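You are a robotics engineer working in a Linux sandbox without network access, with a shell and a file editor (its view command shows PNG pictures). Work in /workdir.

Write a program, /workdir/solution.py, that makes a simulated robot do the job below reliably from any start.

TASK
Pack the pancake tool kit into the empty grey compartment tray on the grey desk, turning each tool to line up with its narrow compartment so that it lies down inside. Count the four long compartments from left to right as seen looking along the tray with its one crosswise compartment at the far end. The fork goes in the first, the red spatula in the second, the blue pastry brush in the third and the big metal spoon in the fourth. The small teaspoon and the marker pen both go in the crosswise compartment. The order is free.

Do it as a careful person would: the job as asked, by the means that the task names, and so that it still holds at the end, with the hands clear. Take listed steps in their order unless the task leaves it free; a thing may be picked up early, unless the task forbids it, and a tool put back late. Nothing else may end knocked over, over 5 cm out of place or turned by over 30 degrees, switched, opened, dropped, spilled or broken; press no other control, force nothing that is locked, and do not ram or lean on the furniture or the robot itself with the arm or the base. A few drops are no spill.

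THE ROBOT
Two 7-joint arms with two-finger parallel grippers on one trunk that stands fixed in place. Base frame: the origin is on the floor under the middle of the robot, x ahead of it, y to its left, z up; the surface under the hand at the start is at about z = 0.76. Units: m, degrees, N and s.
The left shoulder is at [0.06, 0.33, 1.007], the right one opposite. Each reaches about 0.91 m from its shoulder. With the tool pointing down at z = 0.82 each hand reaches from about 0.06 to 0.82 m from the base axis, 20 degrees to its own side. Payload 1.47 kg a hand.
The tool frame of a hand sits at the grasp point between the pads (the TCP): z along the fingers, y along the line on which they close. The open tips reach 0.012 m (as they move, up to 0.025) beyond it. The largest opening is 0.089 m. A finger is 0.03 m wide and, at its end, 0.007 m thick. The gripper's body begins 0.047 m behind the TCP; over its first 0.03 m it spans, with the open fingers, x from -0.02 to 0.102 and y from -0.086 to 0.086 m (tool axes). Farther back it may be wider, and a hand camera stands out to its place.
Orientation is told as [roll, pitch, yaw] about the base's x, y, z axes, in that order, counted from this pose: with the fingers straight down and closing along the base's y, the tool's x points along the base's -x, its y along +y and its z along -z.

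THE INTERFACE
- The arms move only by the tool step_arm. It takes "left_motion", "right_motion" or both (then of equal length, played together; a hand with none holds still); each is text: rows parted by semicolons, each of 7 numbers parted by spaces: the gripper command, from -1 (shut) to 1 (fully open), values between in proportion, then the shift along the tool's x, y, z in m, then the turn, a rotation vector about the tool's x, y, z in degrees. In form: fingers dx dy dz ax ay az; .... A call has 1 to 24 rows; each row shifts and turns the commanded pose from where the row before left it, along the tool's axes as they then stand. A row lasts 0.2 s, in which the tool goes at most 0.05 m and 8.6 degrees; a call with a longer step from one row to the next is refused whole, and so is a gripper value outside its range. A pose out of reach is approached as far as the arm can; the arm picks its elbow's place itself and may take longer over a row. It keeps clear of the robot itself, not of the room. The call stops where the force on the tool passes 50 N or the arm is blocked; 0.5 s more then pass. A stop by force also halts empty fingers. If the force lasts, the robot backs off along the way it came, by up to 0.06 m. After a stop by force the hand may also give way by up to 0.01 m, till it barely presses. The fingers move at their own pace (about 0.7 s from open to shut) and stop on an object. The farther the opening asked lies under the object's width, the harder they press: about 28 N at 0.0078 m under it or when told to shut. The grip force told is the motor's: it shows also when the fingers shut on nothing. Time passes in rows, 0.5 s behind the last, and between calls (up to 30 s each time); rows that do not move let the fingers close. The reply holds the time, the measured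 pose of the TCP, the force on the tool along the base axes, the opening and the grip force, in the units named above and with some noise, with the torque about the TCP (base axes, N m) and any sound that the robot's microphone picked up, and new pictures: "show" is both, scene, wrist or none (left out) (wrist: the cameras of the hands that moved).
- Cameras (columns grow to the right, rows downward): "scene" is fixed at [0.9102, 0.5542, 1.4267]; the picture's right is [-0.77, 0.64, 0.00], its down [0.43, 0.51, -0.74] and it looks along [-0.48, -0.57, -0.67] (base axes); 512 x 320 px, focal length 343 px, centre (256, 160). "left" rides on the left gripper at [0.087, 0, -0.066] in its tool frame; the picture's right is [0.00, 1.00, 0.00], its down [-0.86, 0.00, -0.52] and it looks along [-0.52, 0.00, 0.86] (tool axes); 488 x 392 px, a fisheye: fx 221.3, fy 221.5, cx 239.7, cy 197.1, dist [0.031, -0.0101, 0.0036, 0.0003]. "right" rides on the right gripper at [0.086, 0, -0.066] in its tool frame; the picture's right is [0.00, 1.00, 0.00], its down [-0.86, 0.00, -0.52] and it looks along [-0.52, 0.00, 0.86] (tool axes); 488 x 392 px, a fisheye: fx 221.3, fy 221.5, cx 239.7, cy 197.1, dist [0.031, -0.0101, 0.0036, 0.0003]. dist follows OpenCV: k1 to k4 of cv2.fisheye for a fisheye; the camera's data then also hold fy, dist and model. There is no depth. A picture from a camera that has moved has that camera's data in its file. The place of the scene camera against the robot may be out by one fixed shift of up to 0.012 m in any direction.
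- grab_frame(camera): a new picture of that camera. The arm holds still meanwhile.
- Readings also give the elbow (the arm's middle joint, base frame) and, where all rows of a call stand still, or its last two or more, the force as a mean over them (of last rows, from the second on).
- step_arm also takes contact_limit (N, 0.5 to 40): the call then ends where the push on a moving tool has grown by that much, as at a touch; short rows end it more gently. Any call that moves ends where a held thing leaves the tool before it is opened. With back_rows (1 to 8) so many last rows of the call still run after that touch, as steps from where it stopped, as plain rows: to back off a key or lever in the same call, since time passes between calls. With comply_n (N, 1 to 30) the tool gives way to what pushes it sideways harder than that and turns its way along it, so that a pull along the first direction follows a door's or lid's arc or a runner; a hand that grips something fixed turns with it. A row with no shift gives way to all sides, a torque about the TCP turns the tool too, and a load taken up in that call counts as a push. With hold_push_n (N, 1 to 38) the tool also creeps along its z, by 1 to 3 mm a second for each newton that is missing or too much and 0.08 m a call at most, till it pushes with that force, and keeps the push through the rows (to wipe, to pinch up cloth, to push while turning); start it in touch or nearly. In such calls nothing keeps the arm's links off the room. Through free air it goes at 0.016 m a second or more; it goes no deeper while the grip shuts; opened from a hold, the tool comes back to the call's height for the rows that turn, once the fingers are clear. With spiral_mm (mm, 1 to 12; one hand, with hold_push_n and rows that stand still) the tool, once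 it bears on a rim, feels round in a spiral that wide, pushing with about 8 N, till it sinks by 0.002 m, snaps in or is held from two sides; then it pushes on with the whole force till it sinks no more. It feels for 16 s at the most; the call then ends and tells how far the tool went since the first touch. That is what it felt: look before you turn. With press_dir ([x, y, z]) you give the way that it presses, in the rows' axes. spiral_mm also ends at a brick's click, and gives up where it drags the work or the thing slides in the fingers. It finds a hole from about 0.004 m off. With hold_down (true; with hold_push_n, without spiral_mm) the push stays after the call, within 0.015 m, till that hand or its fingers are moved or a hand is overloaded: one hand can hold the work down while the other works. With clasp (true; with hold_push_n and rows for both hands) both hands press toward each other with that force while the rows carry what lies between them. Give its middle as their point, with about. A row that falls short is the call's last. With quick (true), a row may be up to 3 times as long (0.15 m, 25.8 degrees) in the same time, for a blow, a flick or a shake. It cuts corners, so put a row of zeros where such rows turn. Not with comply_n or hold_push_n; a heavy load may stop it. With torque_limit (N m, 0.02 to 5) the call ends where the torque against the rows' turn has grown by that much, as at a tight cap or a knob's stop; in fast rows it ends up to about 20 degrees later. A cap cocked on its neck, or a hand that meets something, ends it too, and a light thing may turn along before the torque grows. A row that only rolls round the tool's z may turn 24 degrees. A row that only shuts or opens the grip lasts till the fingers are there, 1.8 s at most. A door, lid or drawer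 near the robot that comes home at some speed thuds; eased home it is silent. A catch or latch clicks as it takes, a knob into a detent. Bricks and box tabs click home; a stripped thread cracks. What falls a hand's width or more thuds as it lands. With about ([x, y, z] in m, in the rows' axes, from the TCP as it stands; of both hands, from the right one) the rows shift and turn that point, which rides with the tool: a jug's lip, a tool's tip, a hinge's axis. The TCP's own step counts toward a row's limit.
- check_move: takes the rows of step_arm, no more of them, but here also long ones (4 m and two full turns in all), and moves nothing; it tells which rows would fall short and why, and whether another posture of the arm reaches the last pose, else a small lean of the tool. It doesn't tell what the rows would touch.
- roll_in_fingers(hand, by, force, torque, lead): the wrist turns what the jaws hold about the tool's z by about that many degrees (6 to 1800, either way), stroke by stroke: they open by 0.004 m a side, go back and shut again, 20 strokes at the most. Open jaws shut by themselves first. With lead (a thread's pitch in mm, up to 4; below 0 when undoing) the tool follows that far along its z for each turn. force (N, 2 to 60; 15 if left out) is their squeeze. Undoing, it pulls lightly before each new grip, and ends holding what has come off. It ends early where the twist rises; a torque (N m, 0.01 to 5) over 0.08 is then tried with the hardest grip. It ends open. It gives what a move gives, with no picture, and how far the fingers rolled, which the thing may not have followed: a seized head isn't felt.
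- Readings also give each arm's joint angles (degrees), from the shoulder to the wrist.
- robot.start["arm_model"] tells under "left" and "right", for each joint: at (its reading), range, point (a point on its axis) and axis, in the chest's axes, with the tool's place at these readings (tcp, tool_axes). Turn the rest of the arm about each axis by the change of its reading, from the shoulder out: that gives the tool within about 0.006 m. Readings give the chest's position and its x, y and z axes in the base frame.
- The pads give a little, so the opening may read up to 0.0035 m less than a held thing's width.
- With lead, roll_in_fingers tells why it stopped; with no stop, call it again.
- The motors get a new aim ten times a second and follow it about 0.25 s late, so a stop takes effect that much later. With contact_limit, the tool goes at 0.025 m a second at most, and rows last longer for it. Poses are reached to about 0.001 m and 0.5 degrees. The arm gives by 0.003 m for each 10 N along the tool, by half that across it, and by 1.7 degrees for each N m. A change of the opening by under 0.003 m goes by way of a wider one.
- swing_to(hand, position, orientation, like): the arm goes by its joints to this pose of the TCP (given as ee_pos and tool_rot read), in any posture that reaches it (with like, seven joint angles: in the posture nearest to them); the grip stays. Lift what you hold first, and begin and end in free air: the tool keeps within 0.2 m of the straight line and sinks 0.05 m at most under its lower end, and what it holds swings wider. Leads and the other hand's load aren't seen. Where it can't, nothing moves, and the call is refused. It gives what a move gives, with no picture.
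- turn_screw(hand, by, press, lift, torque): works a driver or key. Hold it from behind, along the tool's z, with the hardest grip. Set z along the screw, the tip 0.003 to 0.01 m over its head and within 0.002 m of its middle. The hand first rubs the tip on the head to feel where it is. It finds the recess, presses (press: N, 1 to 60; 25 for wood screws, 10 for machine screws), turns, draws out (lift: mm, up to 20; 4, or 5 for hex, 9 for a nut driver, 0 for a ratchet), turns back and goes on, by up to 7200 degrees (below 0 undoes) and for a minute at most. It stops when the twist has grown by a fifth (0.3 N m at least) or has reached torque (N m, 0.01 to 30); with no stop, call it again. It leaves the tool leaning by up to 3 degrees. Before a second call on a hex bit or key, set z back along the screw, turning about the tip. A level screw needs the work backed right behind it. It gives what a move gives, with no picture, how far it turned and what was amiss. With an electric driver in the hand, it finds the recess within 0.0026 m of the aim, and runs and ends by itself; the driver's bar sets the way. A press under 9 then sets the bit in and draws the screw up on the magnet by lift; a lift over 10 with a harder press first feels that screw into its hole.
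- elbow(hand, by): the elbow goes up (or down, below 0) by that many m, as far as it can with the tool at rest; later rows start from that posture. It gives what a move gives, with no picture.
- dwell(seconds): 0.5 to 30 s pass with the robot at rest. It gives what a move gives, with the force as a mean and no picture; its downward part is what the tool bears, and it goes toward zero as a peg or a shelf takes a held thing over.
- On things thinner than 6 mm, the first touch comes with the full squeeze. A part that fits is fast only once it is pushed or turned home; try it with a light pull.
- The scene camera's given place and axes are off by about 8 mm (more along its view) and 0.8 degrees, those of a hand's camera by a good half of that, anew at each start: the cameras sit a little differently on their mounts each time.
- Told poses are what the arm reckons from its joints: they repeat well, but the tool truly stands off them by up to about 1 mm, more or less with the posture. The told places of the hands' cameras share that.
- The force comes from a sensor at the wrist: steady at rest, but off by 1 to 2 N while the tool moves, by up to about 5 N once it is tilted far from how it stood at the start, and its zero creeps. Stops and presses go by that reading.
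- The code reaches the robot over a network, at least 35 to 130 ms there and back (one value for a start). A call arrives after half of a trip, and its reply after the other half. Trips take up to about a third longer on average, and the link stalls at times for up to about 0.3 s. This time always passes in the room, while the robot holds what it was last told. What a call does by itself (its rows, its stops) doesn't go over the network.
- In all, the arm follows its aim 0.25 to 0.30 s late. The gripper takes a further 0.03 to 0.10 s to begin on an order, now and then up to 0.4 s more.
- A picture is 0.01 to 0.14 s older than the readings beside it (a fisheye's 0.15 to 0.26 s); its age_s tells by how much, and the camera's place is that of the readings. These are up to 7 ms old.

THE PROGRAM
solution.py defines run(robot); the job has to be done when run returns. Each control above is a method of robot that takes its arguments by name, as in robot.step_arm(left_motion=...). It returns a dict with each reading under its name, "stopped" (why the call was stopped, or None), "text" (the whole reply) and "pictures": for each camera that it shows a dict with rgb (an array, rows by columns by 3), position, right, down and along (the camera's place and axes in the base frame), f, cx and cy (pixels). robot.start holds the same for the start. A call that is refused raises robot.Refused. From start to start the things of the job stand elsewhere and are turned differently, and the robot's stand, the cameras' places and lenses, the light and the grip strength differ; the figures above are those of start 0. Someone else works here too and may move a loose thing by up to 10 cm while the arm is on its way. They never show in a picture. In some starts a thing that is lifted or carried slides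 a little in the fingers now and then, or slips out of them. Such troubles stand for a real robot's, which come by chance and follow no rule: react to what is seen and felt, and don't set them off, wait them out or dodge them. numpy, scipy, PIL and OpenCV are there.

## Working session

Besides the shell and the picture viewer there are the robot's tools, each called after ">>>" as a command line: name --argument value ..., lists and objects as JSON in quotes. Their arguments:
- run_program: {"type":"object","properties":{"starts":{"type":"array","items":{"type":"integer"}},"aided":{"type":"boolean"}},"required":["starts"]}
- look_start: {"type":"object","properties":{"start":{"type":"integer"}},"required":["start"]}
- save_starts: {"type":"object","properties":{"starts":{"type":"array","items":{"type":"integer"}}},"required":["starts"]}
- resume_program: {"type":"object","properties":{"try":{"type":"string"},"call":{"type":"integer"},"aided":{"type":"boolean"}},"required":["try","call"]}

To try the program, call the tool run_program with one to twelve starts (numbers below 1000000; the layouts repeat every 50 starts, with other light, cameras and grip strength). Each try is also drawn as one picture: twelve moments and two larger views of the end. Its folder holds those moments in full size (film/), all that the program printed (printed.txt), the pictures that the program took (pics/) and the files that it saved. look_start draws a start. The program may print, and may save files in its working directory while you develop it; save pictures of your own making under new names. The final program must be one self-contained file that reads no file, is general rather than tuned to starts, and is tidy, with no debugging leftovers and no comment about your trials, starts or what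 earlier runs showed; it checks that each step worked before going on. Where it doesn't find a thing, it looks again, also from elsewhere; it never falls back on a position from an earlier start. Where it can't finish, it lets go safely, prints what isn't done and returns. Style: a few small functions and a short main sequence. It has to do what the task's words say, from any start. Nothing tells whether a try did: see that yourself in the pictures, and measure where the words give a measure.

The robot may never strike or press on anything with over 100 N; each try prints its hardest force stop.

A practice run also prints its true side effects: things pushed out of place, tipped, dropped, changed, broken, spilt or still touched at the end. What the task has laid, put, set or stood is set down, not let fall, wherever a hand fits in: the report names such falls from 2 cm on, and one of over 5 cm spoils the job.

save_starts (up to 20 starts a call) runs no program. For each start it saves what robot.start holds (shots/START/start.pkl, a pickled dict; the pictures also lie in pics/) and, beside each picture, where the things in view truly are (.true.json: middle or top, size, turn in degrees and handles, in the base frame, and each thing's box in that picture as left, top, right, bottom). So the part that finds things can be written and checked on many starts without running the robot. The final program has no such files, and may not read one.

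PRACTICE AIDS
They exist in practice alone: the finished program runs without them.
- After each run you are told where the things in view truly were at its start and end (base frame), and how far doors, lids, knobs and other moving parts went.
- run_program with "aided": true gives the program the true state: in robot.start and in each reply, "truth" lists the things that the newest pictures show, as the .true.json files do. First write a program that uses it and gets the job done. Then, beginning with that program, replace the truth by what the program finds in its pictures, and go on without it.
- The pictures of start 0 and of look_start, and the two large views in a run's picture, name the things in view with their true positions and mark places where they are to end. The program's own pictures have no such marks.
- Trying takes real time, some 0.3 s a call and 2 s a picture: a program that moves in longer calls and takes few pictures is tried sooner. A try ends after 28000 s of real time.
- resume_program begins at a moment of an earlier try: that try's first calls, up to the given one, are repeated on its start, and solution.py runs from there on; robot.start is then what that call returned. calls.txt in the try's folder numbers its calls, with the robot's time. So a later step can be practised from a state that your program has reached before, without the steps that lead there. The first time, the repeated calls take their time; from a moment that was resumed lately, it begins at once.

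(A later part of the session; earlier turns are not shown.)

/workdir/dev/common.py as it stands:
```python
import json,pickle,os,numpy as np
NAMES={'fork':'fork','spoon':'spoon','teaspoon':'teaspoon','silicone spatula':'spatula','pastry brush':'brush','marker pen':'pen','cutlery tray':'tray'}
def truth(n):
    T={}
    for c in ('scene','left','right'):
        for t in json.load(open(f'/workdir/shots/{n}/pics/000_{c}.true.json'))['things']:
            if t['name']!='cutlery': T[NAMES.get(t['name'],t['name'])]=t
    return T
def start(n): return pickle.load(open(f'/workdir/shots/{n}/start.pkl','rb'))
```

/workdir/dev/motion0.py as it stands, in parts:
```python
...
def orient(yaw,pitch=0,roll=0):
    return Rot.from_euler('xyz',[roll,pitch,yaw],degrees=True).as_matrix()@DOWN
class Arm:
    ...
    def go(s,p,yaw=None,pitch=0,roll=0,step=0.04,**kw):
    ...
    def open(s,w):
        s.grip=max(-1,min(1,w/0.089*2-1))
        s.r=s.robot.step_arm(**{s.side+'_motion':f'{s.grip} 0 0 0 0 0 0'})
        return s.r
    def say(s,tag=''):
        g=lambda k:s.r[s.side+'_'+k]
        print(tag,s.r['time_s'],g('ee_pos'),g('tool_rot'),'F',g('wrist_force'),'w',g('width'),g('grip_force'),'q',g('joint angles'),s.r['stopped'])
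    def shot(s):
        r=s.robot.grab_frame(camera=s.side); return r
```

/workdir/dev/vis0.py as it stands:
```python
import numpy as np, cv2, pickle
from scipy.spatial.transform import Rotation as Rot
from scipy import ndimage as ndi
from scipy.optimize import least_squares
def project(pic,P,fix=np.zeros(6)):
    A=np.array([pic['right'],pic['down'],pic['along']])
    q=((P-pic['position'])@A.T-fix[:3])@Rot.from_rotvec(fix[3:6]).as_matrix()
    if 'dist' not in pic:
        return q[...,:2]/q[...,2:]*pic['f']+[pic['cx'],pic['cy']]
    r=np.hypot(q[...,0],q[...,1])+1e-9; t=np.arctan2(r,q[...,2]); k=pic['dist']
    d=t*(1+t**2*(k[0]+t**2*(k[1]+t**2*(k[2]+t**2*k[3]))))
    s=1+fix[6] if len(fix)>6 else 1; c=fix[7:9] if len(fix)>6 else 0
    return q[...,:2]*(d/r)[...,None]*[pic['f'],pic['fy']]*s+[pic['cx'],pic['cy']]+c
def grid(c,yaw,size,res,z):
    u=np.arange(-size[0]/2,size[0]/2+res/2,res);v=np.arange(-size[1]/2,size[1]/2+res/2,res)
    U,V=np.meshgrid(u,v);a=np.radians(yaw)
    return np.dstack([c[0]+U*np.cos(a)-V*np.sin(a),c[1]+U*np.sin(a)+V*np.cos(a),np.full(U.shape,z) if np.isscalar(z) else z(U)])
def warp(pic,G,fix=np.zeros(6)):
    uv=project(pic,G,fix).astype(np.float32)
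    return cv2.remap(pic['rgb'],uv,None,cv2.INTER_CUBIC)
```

View /tmp/m0.png

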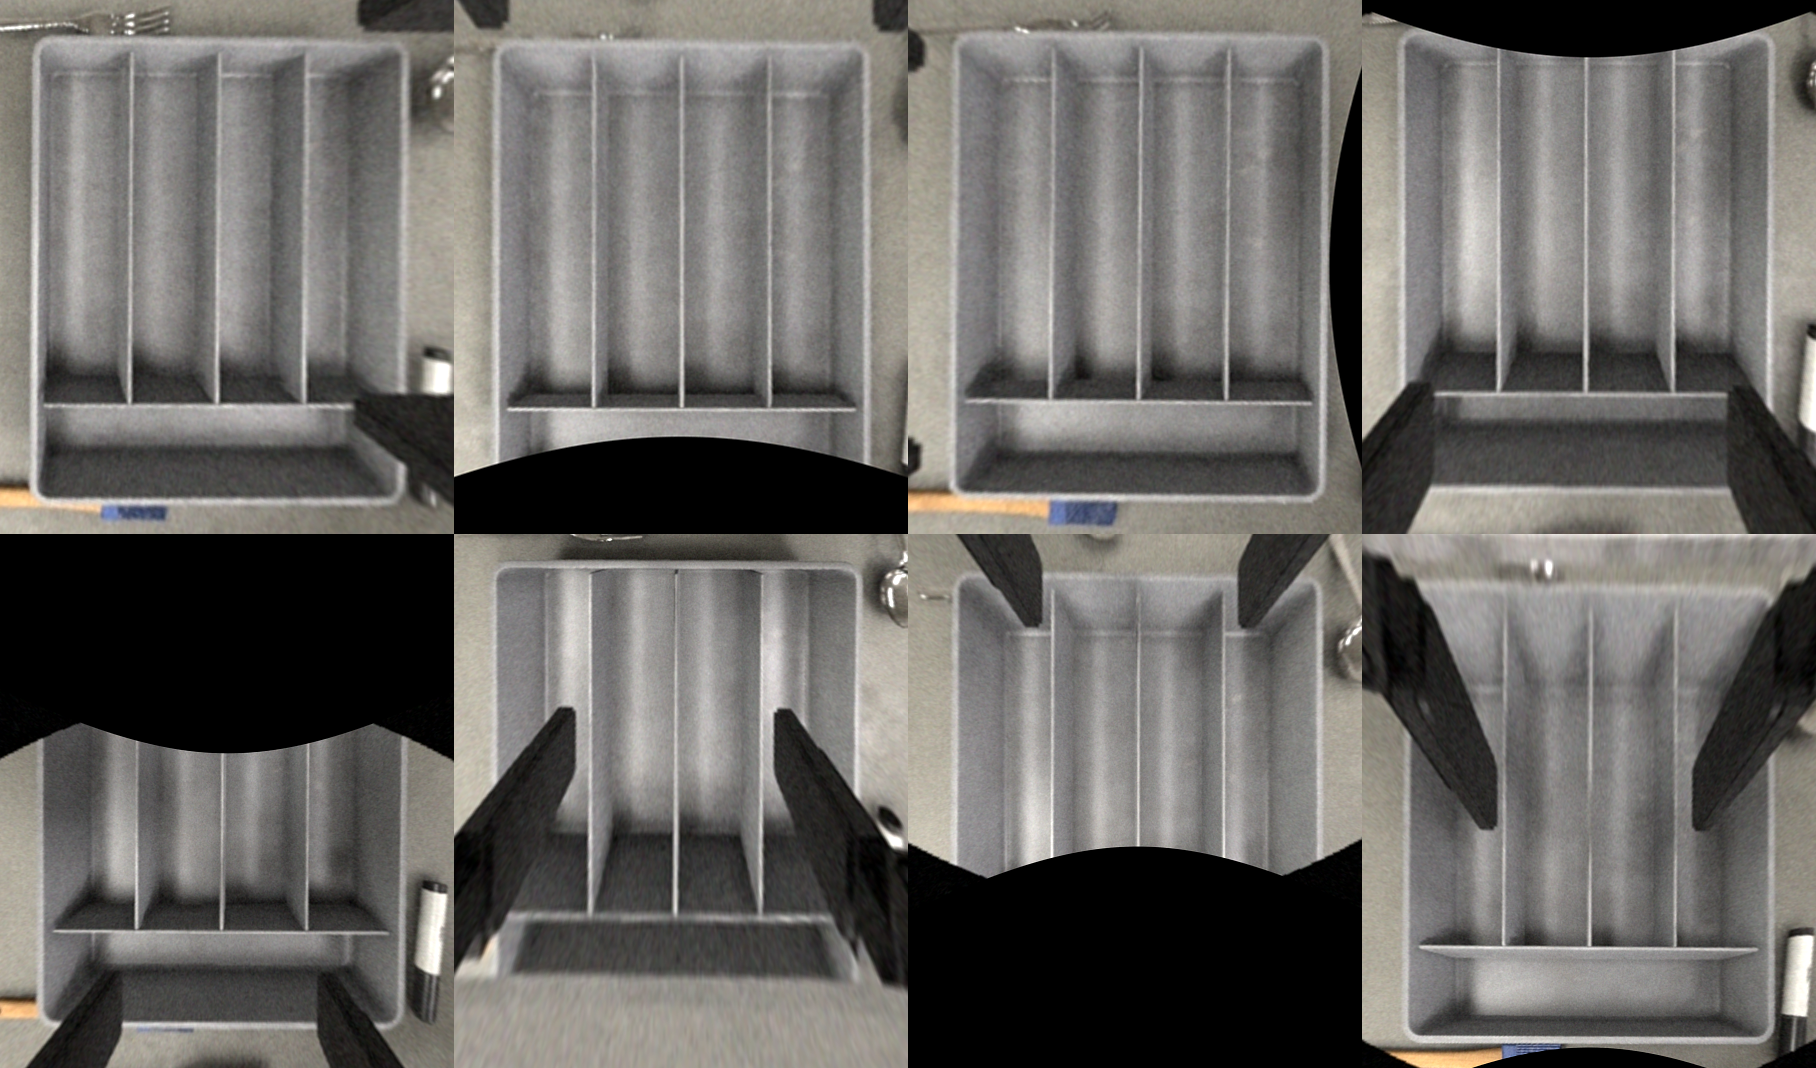

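```bash
cd /workdir; cat > dev/cal1.py <<'E'
import sys; sys.path.insert(0,'dev')
from vis0 import *
np.set_printoptions(precision=4,suppress=True,linewidth=160)
D=pickle.load(open('runs/004_start0/explore0.pkl','rb'))
pics=[(s,g['pictures'][s]) for s,r,g in D]
def model(g):
    pitch,cy,rx,ry=g
    P=[];T=[];K=[]
    for k,x in enumerate((-pitch,0,pitch)):
        for y in np.arange(-.16,.1,.01): P.append([x,y,.807]);T.append([0,1,0]);K.append(k)
    for x in np.arange(-.125,.126,.01): P.append([x,cy,.807]);T.append([1,0,0]);K.append(3)
    for s in (-1,1):
        for y in np.arange(-.15,.151,.01): P.append([s*rx,y,.81]);T.append([0,1,0]);K.append(4+(s>0))
        for x in np.arange(-.12,.121,.01): P.append([x,s*ry,.81]);T.append([1,0,0]);K.append(6+(s>0))
    return np.array(P),np.array(T,float),np.array(K)
def place(P,t): return P@Rot.from_euler('z',t[2]).as_matrix().T+[t[0],t[1],0]
def ok(uv): return (uv[:,1]>6)&(uv[:,1]<320)&(np.hypot(uv[:,0]-240,uv[:,1]-197)<235)&((uv[:,1]<222)|(abs(uv[:,0]-245)<65))
def measure(pic,P,T,K,t,fix,reach):
    g=np.log(pic['rgb'].mean(2).astype(np.float32)+10)
    uv=project(pic,place(P,t),fix);tn=(project(pic,place(P+T*.001,t),fix)-uv);sc=np.linalg.norm(tn,axis=1);n=tn[:,::-1]*[1,-1]/sc[:,None]
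    N=np.cross(T,[0,0,1]); wd=abs(((project(pic,place(P+N*.001,t),fix)-uv)*n).sum(1))
    s=np.arange(-20,20.1,.25);out=[]
    for i in np.flatnonzero(ok(uv)):
        q=uv[i]+s[:,None,None]*n[i]+np.linspace(-4,4,9)[:,None]*tn[i]
        pr=ndi.map_coordinates(g,[q[...,1],q[...,0]],order=1,mode='nearest').mean(1)
        sg=max(1.0,wd[i]*(1 if K[i]<4 else 2.5))*4
        r=-ndi.gaussian_filter1d(pr,sg,order=2)*sg*sg
        r[abs(s)>reach]=-1;j=r.argmax()
        if r[j]>.02 and abs(s[j])<reach: out.append((i,*(uv[i]+s[j]*n[i]),*n[i],r[j]))
    return np.array(out)
for side,idx in (('right',range(9)),('left',range(13,17))):
  for intr in (0,1):
    x=np.r_[.58,0,0,.068,.105,.142,.177,np.zeros(9)]
    for reach in (12,6,3,3):
        P,T,K=model(x[3:7])
        M=[measure(pics[i][1],P,T,K,x[:3],x[7:],reach) for i in idx]
        def res(x):
            P,T,K=model(x[3:7]);Q=place(P,x[:3])
            return np.concatenate([((project(pics[i][1],Q[m[:,0].astype(int)],x[7:])-m[:,1:3])*m[:,3:5]).sum(1) for i,m in zip(idx,M)]+[x[13:]*(1e-3 if intr else 1e4)])
        x=least_squares(res,x,loss='soft_l1',f_scale=.3,x_scale='jac').x
    r=res(x)[:-3]; KK=np.concatenate([K[m[:,0].astype(int)] for m in M])
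    print(side,'tray',x[:3],'geom',x[3:7],'\n t',x[7:10],'rot',np.degrees(x[10:13]),'intr',x[13:],'med',np.median(abs(r)),[round(np.median(abs(r[KK==k])),2) for k in range(8)])
E
python dev/cal1.py
```

```text
right tray [0.5788 0.0016 0.0093] geom [0.0674 0.1042 0.1404 0.1753] 
 t [-0.0036  0.006  -0.0041] rot [-0.0465  0.3693  0.0103] intr [-0. -0.  0.] med 0.48142232470982244 [np.float64(0.48), np.float64(0.49), np.float64(0.49), np.float64(0.29), np.float64(0.26), np.float64(0.26), np.float64(0.51), np.float64(0.51)]
right tray [0.5788 0.0016 0.0092] geom [0.0674 0.1042 0.1404 0.1752] 
 t [-0.0036  0.0063 -0.0041] rot [-0.4988  0.4023  0.0224] intr [-0.0005  0.2146  1.9243] med 0.46655249820715067 [np.float64(0.47), np.float64(0.49), np.float64(0.49), np.float64(0.26), np.float64(0.26), np.float64(0.26), np.float64(0.52), np.float64(0.51)]
left tray [ 0.5795  0.0016 -0.0169] geom [0.0687 0.1059 0.143  0.1776] 
 t [0.0006 0.0084 0.0062] rot [ 0.2323 -0.6183  0.7243] intr [-0. -0. -0.] med 0.2471322424504559 [np.float64(0.23), np.float64(0.25), np.float64(0.25), np.float64(0.25), np.float64(0.24), np.float64(0.25), np.float64(0.25), np.float64(0.24)]
left tray [ 0.5796  0.001  -0.0159] geom [0.069  0.1068 0.1441 0.1796] 
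 t [0.0002 0.0074 0.0102] rot [ 0.7257 -0.4919  0.7311] intr [-0.0202  0.0815 -2.7815] med 0.2156389028098167 [np.float64(0.01), np.float64(0.01), np.float64(0.25), np.float64(0.02), np.float64(0.22), np.float64(0.25), np.float64(0.23), np.float64(0.02)]
```

```bash
cd /workdir; cat dev/motion0.py > solution.py; cat >> solution.py <<'E'
def run(robot):
    L,R=Arm(robot,'left'),Arm(robot,'right'); D=[]
    T={t['name']:t for t in robot.start['truth']} if isinstance(robot.start['truth'],list) else None
    print(robot.start['truth'] if T is None else '')
    def look(A,p,yaw,pitch=0,tag='',say=False):
        A.go(p,yaw,pitch)
        for k in range(3 if say else 1):
            if say: A.say('settle')
            A.r=robot.dwell(seconds=.5 if say else 1.5)
        if say: A.say('look')
        r=A.shot(); D.append((A.side,A.r,r,tag))
    def over(A,c,yaw,z,back=0,tag=''):
        a=np.radians(yaw); d=.087-back
        look(A,[c[0]+d*np.cos(a),c[1]+d*np.sin(a),z],yaw,tag=tag)
    L.go([.4,.4,1.05],20)
    c=T['cutlery tray']['centre']
    look(R,[.55,-.05,1.0],0,say=True,tag='tray')
    over(R,c,-90,1.0,.05,'tray'); over(R,c,-180,.9,.05,'tray'); over(R,c,-270,1.0,.05,'tray'); over(R,c,-270,.88,.16,'tray');over(R,c,-90,.88,.16,'tray')
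    def tool(A,n):
        t=T[n]; s=-1 if A is R else 1
        w=lambda y:(y-s*180+90)%180-90+s*180
        A.go(A.pos*[1,1,0]+[0,0,.88])
        over(A,t['centre'],w(t['yaw']+90),.85,0,n)
        over(A,t['centre'],w(t['yaw']+90),.85,.11,n)
        over(A,t['centre'],w(t['yaw']),.86,.05,n)
    for n in ('fork','teaspoon','spoon'): tool(R,n)
    R.go([.4,-.38,1.0],-90)
    over(L,c,0,1.0,.05,'tray');over(L,c,90,1.0,.05,'tray'); over(L,c,180,.9,.05,'tray'); over(L,c,270,1.0,.05,'tray'); over(L,c,270,.88,.16,'tray');over(L,c,90,.88,.16,'tray')
    for n in ('silicone spatula','pastry brush','marker pen'): tool(L,n)
    L.go([.45,.2,1.0],270); L.go([.45,.1,.95],270,-45)
    R.go([.45,-.15,1.0],-180); R.open(.02); robot.dwell(seconds=1)
    look(L,[.45,.08,.95],270,-45,'hand'); 
    R.go([.45,-.15,1.0],-90); look(L,[.45,.08,.95],270,-45,'hand')
    R.go([.45,-.1,1.0],-270); look(L,[.45,.08,.95],270,-45,'hand')
    pickle.dump(D,open('explore1.pkl','wb'))
E
```

```text
(no output)
```

>>> run_program --starts '[19]' --aided true

```text
start 19: the program ran to its end; ended at 192 s after 119 calls; force stops 0; side effects: none; picture: runs/005_start19/film.png
truly, at the start (base frame, m): fork middle [0.317, -0.037, 0.771], turned -99.0 degrees; cutlery top [0.535, 0.092, 0.764], turned -88.0 degrees; silicone spatula middle [0.463, 0.285, 0.766], turned 8.0 degrees; cutlery top [0.538, 0.024, 0.764], turned -88.0 degrees; pastry brush middle [0.4, 0.21, 0.766], turned 0.0 degrees; cutlery top [0.54, -0.044, 0.764], turned -88.0 degrees; spoon middle [0.706, -0.265, 0.769], turned -130.0 degrees; cutlery top [0.543, -0.112, 0.764], turned -88.0 degrees; teaspoon middle [0.469, -0.279, 0.767], turned -3.0 degrees; cutlery top [0.71, -0.003, 0.764], turned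 -88.0 degrees; marker pen middle [0.683, 0.17, 0.769], turned -3.0 degrees; cutlery tray middle [0.572, -0.009, 0.785], turned -88.0 degrees
truly, at the end (base frame, m): fork middle [0.317, -0.037, 0.771], turned -99.0 degrees; cutlery top [0.535, 0.092, 0.764], turned -88.0 degrees; silicone spatula middle [0.463, 0.285, 0.766], turned 8.0 degrees; cutlery top [0.538, 0.024, 0.764], turned -88.0 degrees; pastry brush middle [0.4, 0.21, 0.766], turned 0.0 degrees; cutlery top [0.54, -0.044, 0.764], turned -88.0 degrees; spoon middle [0.706, -0.265, 0.769], turned -130.0 degrees; cutlery top [0.543, -0.112, 0.764], turned -88.0 degrees; teaspoon middle [0.469, -0.279, 0.767], turned -3.0 degrees; cutlery top [0.71, -0.003, 0.764], turned -88.0 degrees; marker pen middle [0.683, 0.17, 0.769], turned -3.0 degrees; cutlery tray middle [0.572, -0.009, 0.785], turned -88.0 degrees

settle 3.2 [0.5506, -0.0499, 1.0001] [-0.1, -0.1, 0.0] F [0.1, -0.5, 0.0] w 0.0888 0.1 q [73.7, 27.2, -56.4, 88.2, 22.9, 77.0, -164.9] None
settle 4.3 [0.5503, -0.0495, 0.9999] [0.0, -0.1, 0.0] F [-0.1, -0.3, -0.1] w 0.0888 0.0 q [73.8, 27.0, -56.3, 88.4, 22.8, 76.7, -164.9] None
settle 5.3 [0.5503, -0.0495, 1.0] [0.0, -0.1, 0.0] F [-0.1, -0.2, 0.0] w 0.0888 0.1 q [73.8, 27.0, -56.3, 88.4, 22.8, 76.7, -164.9] None
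look 6.4 [0.5503, -0.0495, 1.0] [0.0, -0.1, 0.0] F [-0.2, -0.2, -0.1] w 0.0888 0.0 q [73.8, 27.0, -56.3, 88.4, 22.8, 76.7, -164.9] None
```

```bash
cd /workdir; python - <<'E'
s=open('dev/cal1.py').read()
s=s.replace("runs/004_start0/explore0.pkl","runs/005_start19/explore1.pkl").replace("for s,r,g in D","for s,r,g,_ in D")
s=s.replace("(('right',range(9)),('left',range(13,17)))","[(h,[i for i,d in enumerate(D) if d[0]==h and d[3]=='tray']) for h in ('right','left')]").replace(".58,0,0,.068",".572,-.009,np.radians(-88),.068").replace("'tray',x[:3]","'tray',x[:2],np.degrees(x[2])")
open('dev/cal2.py','w').write(s)
E
python dev/cal2.py | sed 's/np.float64//g'
python -c "
from PIL import Image
import pickle
D=pickle.load(open('runs/005_start19/explore1.pkl','rb'))
W=Image.new('RGB',(488*3,392))
for i,d in enumerate(D[-3:]): W.paste(Image.fromarray(d[2]['pictures']['left']['rgb']),(i*488,0))
W.save('/tmp/m0.png')
"
```

```text
right tray [ 0.5727 -0.0087] -87.66723649876364 geom [0.0679 0.1048 0.1412 0.1764] 
 t [-0.0002  0.0029  0.0087] rot [-0.5266  0.9172 -0.0738] intr [-0. -0.  0.] med 0.2420110319386093 [(0.01), (0.01), (0.24), (0.24), (0.25), (0.49), (0.25), (0.0)]
right tray [ 0.5726 -0.0087] -87.65075698577479 geom [0.0678 0.1048 0.141  0.1762] 
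 t [-0.0004  0.0033  0.0094] rot [-0.9183  0.5401 -0.122 ] intr [-0.0024 -1.6271  1.7935] med 0.2393449522908504 [(0.01), (0.01), (0.25), (0.24), (0.24), (0.5), (0.03), (0.01)]
left tray [ 0.5713 -0.0081] -87.69798397295106 geom [0.0677 0.1047 0.1408 0.1762] 
 t [ 0.0038  0.0015 -0.0123] rot [0.0228 0.3113 0.4209] intr [-0. -0.  0.] med 0.23895304398088413 [(0.01), (0.0), (0.24), (0.25), (0.25), (0.5), (0.01), (0.01)]
left tray [ 0.5713 -0.0081] -87.68478568729525 geom [0.0677 0.1046 0.1407 0.1761] 
 t [ 0.0038  0.0016 -0.0118] rot [-0.2016  0.2428  0.3942] intr [-0.0017 -0.3239  0.9791] med 0.23505678340869873 [(0.01), (0.01), (0.23), (0.25), (0.25), (0.51), (0.01), (0.01)]
```

View /tmp/m0.png

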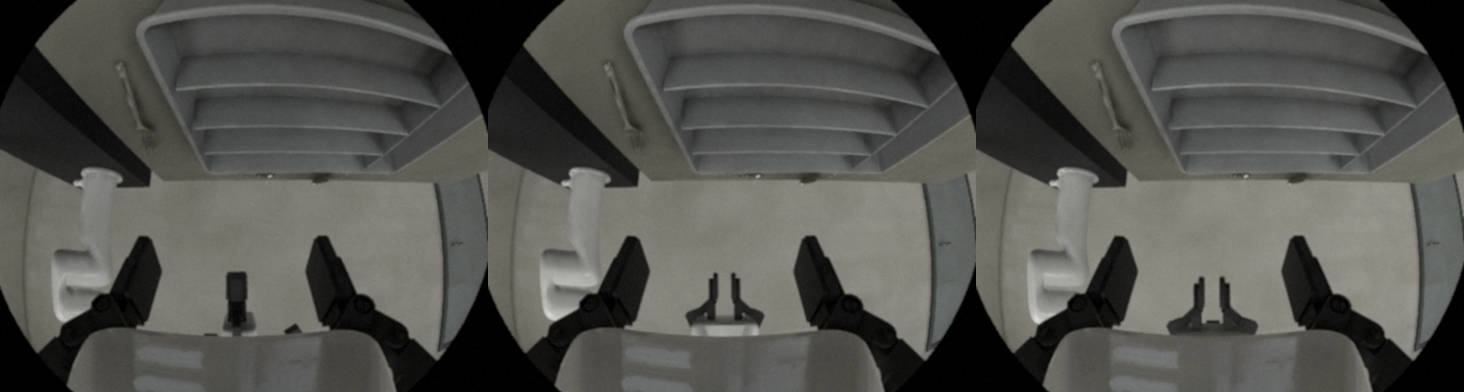

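```bash
cd /workdir; cat > dev/shape0.py <<'E'
import sys; sys.path.insert(0,'dev')
from vis0 import *
from common import *
D=pickle.load(open('runs/005_start19/explore1.pkl','rb'))
FIX=dict(right=np.r_[-0.0002,0.0029,0.0085,np.radians([-0.5266,0.9172,-0.0738])],left=np.r_[0.0038,0.0018,-0.013,np.radians([0.0228,0.3113,0.4209])])
T=truth(19)
rows=[]
for n in ('fork','teaspoon','spoon','silicone spatula','pastry brush','marker pen'):
    t=T[NAMES[n]];r=[]
    for d in [d for d in D if d[3]==n]:
        im=warp(d[2]['pictures'][d[0]],grid(t['centre'],t['yaw'],(.30,.08),.0005,.767),FIX[d[0]])
        im=np.clip(im*1.5,0,255).astype(np.uint8)
        for k in range(0,601,20): im[:(10 if k%100==0 else 4),k]=(255,255,0)
        for k in range(0,161,20): im[k,:(10 if k==80 else 4)]=(255,255,0);im[k,-(10 if k==80 else 4):]=(255,255,0)
        r.append(im)
    rows.append(np.hstack(r))
cv2.imwrite('/tmp/m0.png',np.vstack(rows)[...,::-1])
# finger profile
r=[]
for d,y in ((D[-3],-.15+.017),(D[-2],-.15+.012),(D[-1],-.1+.012)):
    X,Z=np.meshgrid(np.arange(-.1,.1001,.0005),np.arange(.1,-.04,-.0005))
    im=warp(d[2]['pictures']['left'],np.dstack([X+.45,X*0+y,Z+1.0]),FIX['left']);im=np.clip(im*2.,0,255).astype(np.uint8)
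    im[::20,::20]=(255,0,0); im[200,::4]=(255,255,0); im[::4,200]=(255,255,0)
    r.append(im)
cv2.imwrite('/tmp/m1.png',cv2.resize(np.hstack(r)[...,::-1],None,fx=1.5,fy=1.5))
E
python dev/shape0.py
```

```text
(no output)
```

View /tmp/m0.png

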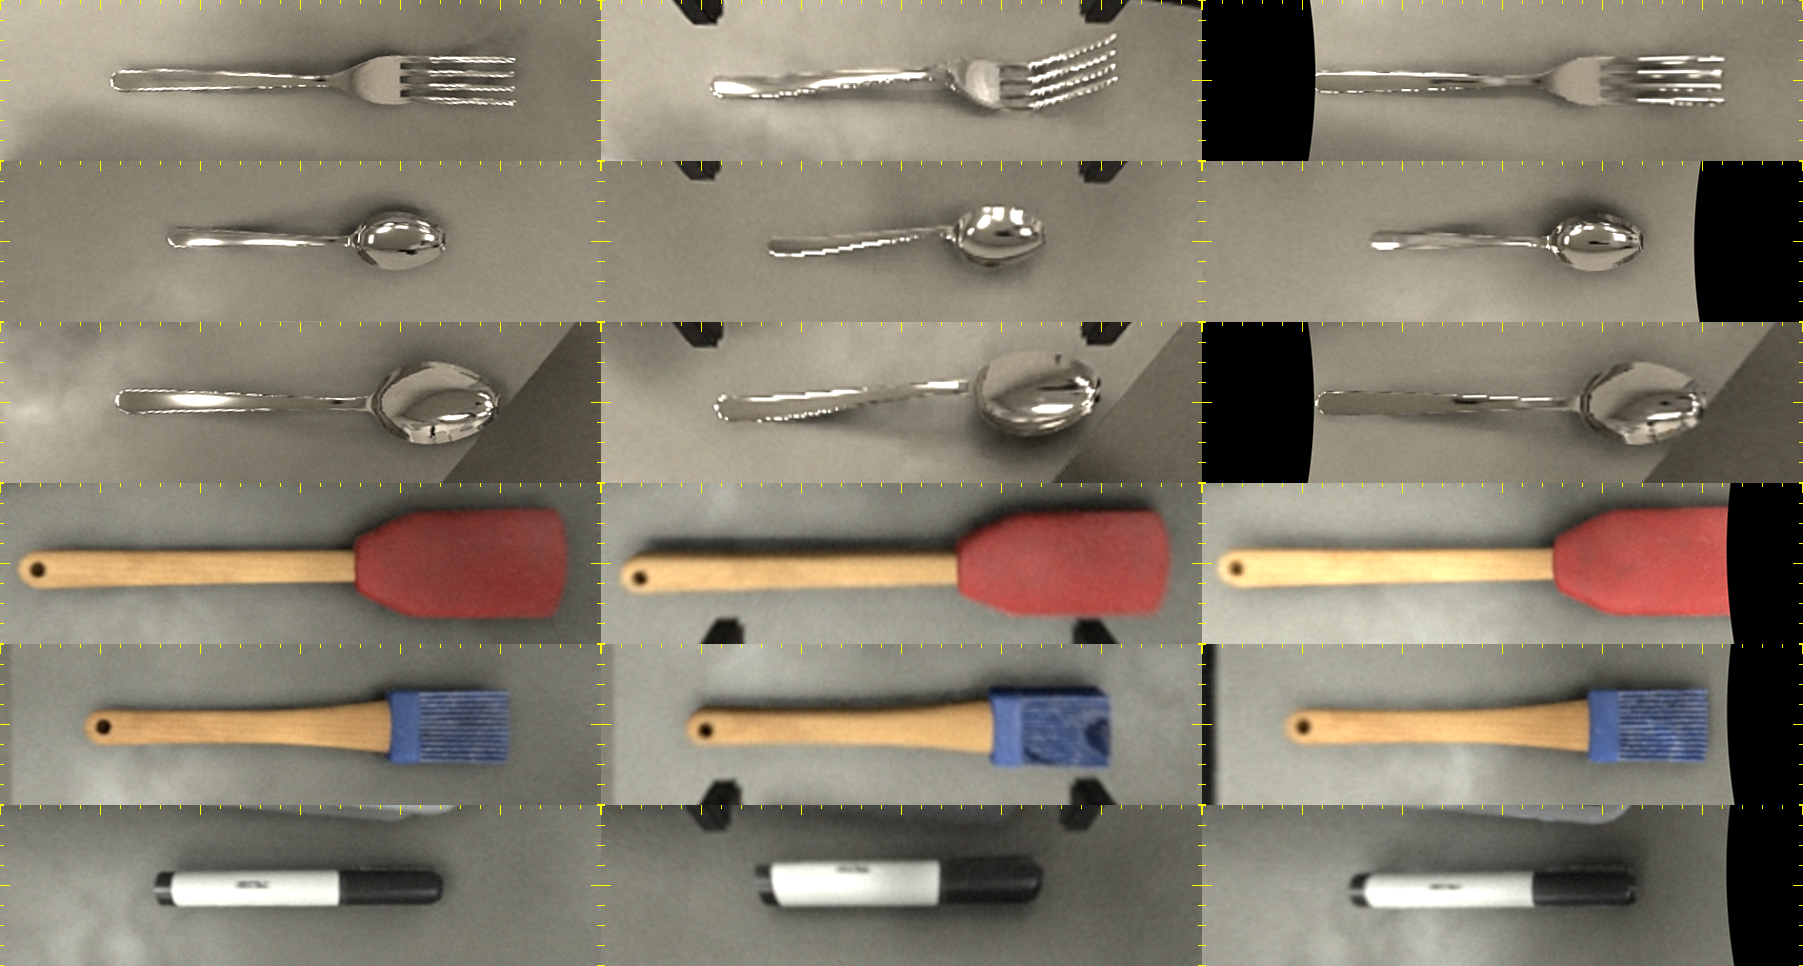

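View /tmp/m1.png

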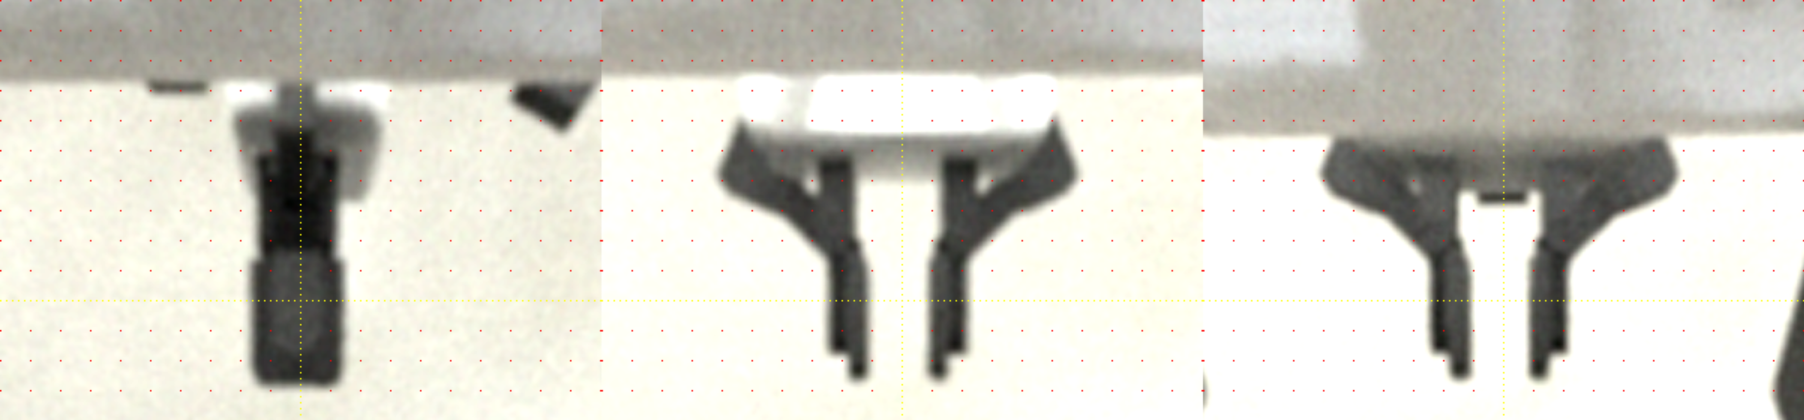

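```bash
cd /workdir; cat > dev/reach.py <<'E'
import sys; sys.path.insert(0,'dev')
from common import *
from motion0 import orient
m=start(0)['arm_model']['left'];P=np.array(m['point'])
ax=np.array(m['axis'])
def dl(p,i): d=p-P[i]; return np.linalg.norm(d-ax[i]*(d@ax[i]))
print(dl(P[0],3),dl(P[4],3),dl(P[4],6),(P[4]-m['tcp'])@ax[6])
def stretch(p,z,s):
    d=p-.2468*z-[.06,.33*s,1.007];h=d@z
    return np.hypot(h,np.linalg.norm(d-h*z)-.076)
for n in range(50):
    T=truth(n);o=''
    for k,us in (('spoon',np.arange(-.06,.011,.01)),('pen',np.arange(-.04,.041,.01))):
        t=T[k];a=np.radians(t['yaw']);best=None
        for roll in range(-50,51,5):
          for pitch in range(-35,36,5):
            R=orient(t['yaw'],pitch,roll)
            for u in us:
              for s in (1,-1):
                p=np.array(t['centre'])+u*np.array([np.cos(a),np.sin(a),0])-.02*R[:,2]
                if stretch(p,R[:,2],s)<.64:
                    c=(max(abs(roll),10),abs(pitch)+2*abs(roll)+abs(u)*200,roll,pitch,round(u,2),s)
                    if best is None or c<best: best=c
        if best is None or best[1]>12: o+=f" {k} {t['centre'][:2]} {t['yaw']} d={min(np.hypot(t['centre'][0]-.06,t['centre'][1]-s*.33) for s in (1,-1)):.3f} -> {best and tuple(map(float,best[2:]))}"
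    if o: print(n,o)
E
python dev/reach.py
```

```text
0.2976668771011276 0.35118190112251824 0.07598699077678893 0.24682875999999995
0  spoon [0.793, -0.208] 85.0 d=0.743 -> (-5.0, -5.0, 0.0, -1.0) pen [0.788, 0.145] 96.0 d=0.751 -> (-5.0, 5.0, 0.02, 1.0)
1  spoon [0.827, -0.181] 17.0 d=0.781 -> (0.0, -5.0, -0.05, -1.0)
2  spoon [0.819, -0.332] 107.0 d=0.759 -> (-10.0, 0.0, 0.01, -1.0) pen [0.817, 0.076] -162.0 d=0.798 -> (0.0, 15.0, 0.04, 1.0)
3  spoon [0.831, -0.06] 164.0 d=0.817 -> (0.0, 30.0, 0.01, -1.0) pen [0.82, 0.181] -28.0 d=0.774 -> (0.0, -5.0, -0.04, 1.0)
4  pen [0.787, 0.114] -83.0 d=0.758 -> (10.0, 0.0, -0.01, 1.0)
5  spoon [0.865, -0.256] 173.0 d=0.808 -> (0.0, 20.0, 0.01, -1.0) pen [0.8, 0.102] -111.0 d=0.774 -> (5.0, 35.0, 0.04, -1.0)
9  spoon [0.894, -0.319] -108.0 d=0.834 -> (25.0, 15.0, 0.01, -1.0) pen [0.779, 0.095] -110.0 d=0.756 -> (10.0, 0.0, 0.0, 1.0)
11  pen [0.783, 0.1] -92.0 d=0.759 -> (10.0, 0.0, 0.0, 1.0)
13  spoon [0.781, -0.068] 129.0 d=0.767 -> (-10.0, 5.0, 0.01, -1.0)
14  pen [0.779, 0.102] -63.0 d=0.754 -> (0.0, -5.0, -0.04, 1.0)
20  spoon [0.837, -0.096] -68.0 d=0.811 -> (10.0, -35.0, -0.06, 1.0) pen [0.826, 0.218] -104.0 d=0.774 -> (15.0, 0.0, 0.0, 1.0)
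21  spoon [0.773, -0.019] -4.0 d=0.778 -> (0.0, -5.0, -0.05, -1.0)
22  spoon [0.817, -0.192] 77.0 d=0.769 -> (-10.0, -5.0, -0.01, -1.0)
23  pen [0.744, 0.031] -129.0 d=0.746 -> (0.0, 10.0, 0.02, -1.0)
24  spoon [0.839, -0.347] 141.0 d=0.779 -> (0.0, 20.0, 0.0, -1.0) pen [0.765, 0.091] -133.0 d=0.744 -> (5.0, 0.0, 0.02, 1.0)
26  spoon [0.78, -0.114] 113.0 d=0.752 -> (-10.0, 0.0, 0.0, -1.0)
30  spoon [0.808, -0.217] 102.0 d=0.756 -> (-10.0, 0.0, 0.0, -1.0) pen [0.81, 0.128] 147.0 d=0.777 -> (0.0, 10.0, 0.02, 1.0)
31  spoon [0.848, -0.27] -64.0 d=0.790 -> (10.0, -10.0, -0.06, -1.0) pen [0.807, 0.106] -114.0 d=0.780 -> (5.0, 35.0, 0.04, -1.0)
32  pen [0.749, -0.029] -86.0 d=0.752 -> (10.0, 0.0, 0.0, -1.0)
33  spoon [0.806, -0.195] 107.0 d=0.758 -> (-10.0, 0.0, 0.0, -1.0) pen [0.811, 0.092] -32.0 d=0.788 -> (0.0, -10.0, -0.03, 1.0)
35  spoon [0.832, -0.232] 169.0 d=0.778 -> (0.0, 15.0, 0.0, -1.0) pen [0.852, 0.149] 79.0 d=0.812 -> (-25.0, 0.0, 0.0, 1.0)
38  pen [0.781, 0.061] -105.0 d=0.770 -> (0.0, 30.0, 0.04, -1.0)
40  spoon [0.808, -0.139] -104.0 d=0.772 -> (5.0, 20.0, 0.0, -1.0)
41  spoon [0.824, -0.103] 173.0 d=0.797 -> (0.0, 20.0, 0.01, -1.0)
42  spoon [0.788, -0.204] 100.0 d=0.739 -> (-10.0, 0.0, 0.0, -1.0)
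44  spoon [0.834, -0.11] -45.0 d=0.805 -> (0.0, -35.0, -0.05, 1.0) pen [0.78, 0.122] -107.0 d=0.749 -> (10.0, 0.0, 0.0, 1.0)
46  spoon [0.863, -0.227] 77.0 d=0.810 -> (-15.0, -10.0, -0.06, -1.0)
48  spoon [0.834, -0.19] -176.0 d=0.787 -> (0.0, 15.0, 0.01, -1.0)
49  spoon [0.766, -0.033] -96.0 d=0.766 -> (5.0, 15.0, 0.0, -1.0)
```

```bash
cd /workdir; cat > dev/feat0.py <<'E'
import sys; sys.path.insert(0,'dev')
from vis0 import *
from common import *
def ramp(x,a,b): return np.clip((x-a)/(b-a),0,1)
def evidence(rgb,px_per_m):
    odd=lambda m:int(m*px_per_m)//2*2+1
    log=np.log(cv2.GaussianBlur(rgb.astype(np.float32),(0,0),.7)+8)
    grey=cv2.cvtColor(rgb,cv2.COLOR_RGB2GRAY)
    level=np.log(cv2.GaussianBlur(grey.astype(np.float32),(0,0),.6)+8)
    tint=log[...,::2]-log[...,1:2]
    r,b=(tint-np.median(tint[20:200,100:390],axis=(0,1))).transpose(2,0,1)
    fine=level-np.log(cv2.medianBlur(grey,odd(.016))+8.)
    broad=level-np.log(cv2.medianBlur(grey,odd(.07))+8.)
    noise=np.median(abs(fine[20:200,100:390]))
    neutral=1-cv2.dilate(ramp(np.hypot(r,b),.2,.35),np.ones((5,5)))
    return dict(red=ramp(r+.3*b,.3,.6),wood=ramp(-b,.1,.35)*ramp(r,0,.1)*ramp(r,.65,.5),blue=ramp(b-r,.3,.6),white=ramp(broad,.15,.4)*neutral,black=ramp(-broad,.25,.6)*neutral,metal=ramp(abs(fine),.02+3*noise,.10+5*noise)*neutral),noise
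D=pickle.load(open('runs/005_start19/explore1.pkl','rb'));D0=pickle.load(open('runs/004_start0/explore0.pkl','rb'))
P=[D0[9][2]['pictures']['right'],D0[11][2]['pictures']['right'],D[6][2]['pictures']['right'],start(1)['pictures']['right'],start(5)['pictures']['left'],start(8)['pictures']['right']]
out=[]
for p in P:
    e,n=evidence(p['rgb'],p['f']/(p['position'][2]-.76));print(n)
    c=e['red'][...,None]*[255,0,0]+e['wood'][...,None]*[255,200,0]+e['blue'][...,None]*[0,80,255]+e['white'][...,None]*[255,255,255]+e['black'][...,None]*[0,150,0]
    out.append(np.hstack([p['rgb'],c,e['metal'][...,None]*[255,255,255]])[:260])
cv2.imwrite('/tmp/m0.png',np.clip(np.vstack(out),0,255).astype(np.uint8)[...,::-1])
E
python dev/feat0.py
```

```text
0.022922129863986562
0.01662080028295021
0.013720363891259524
0.007698589630053654
0.01150853426546572
0.01042561712394896
```

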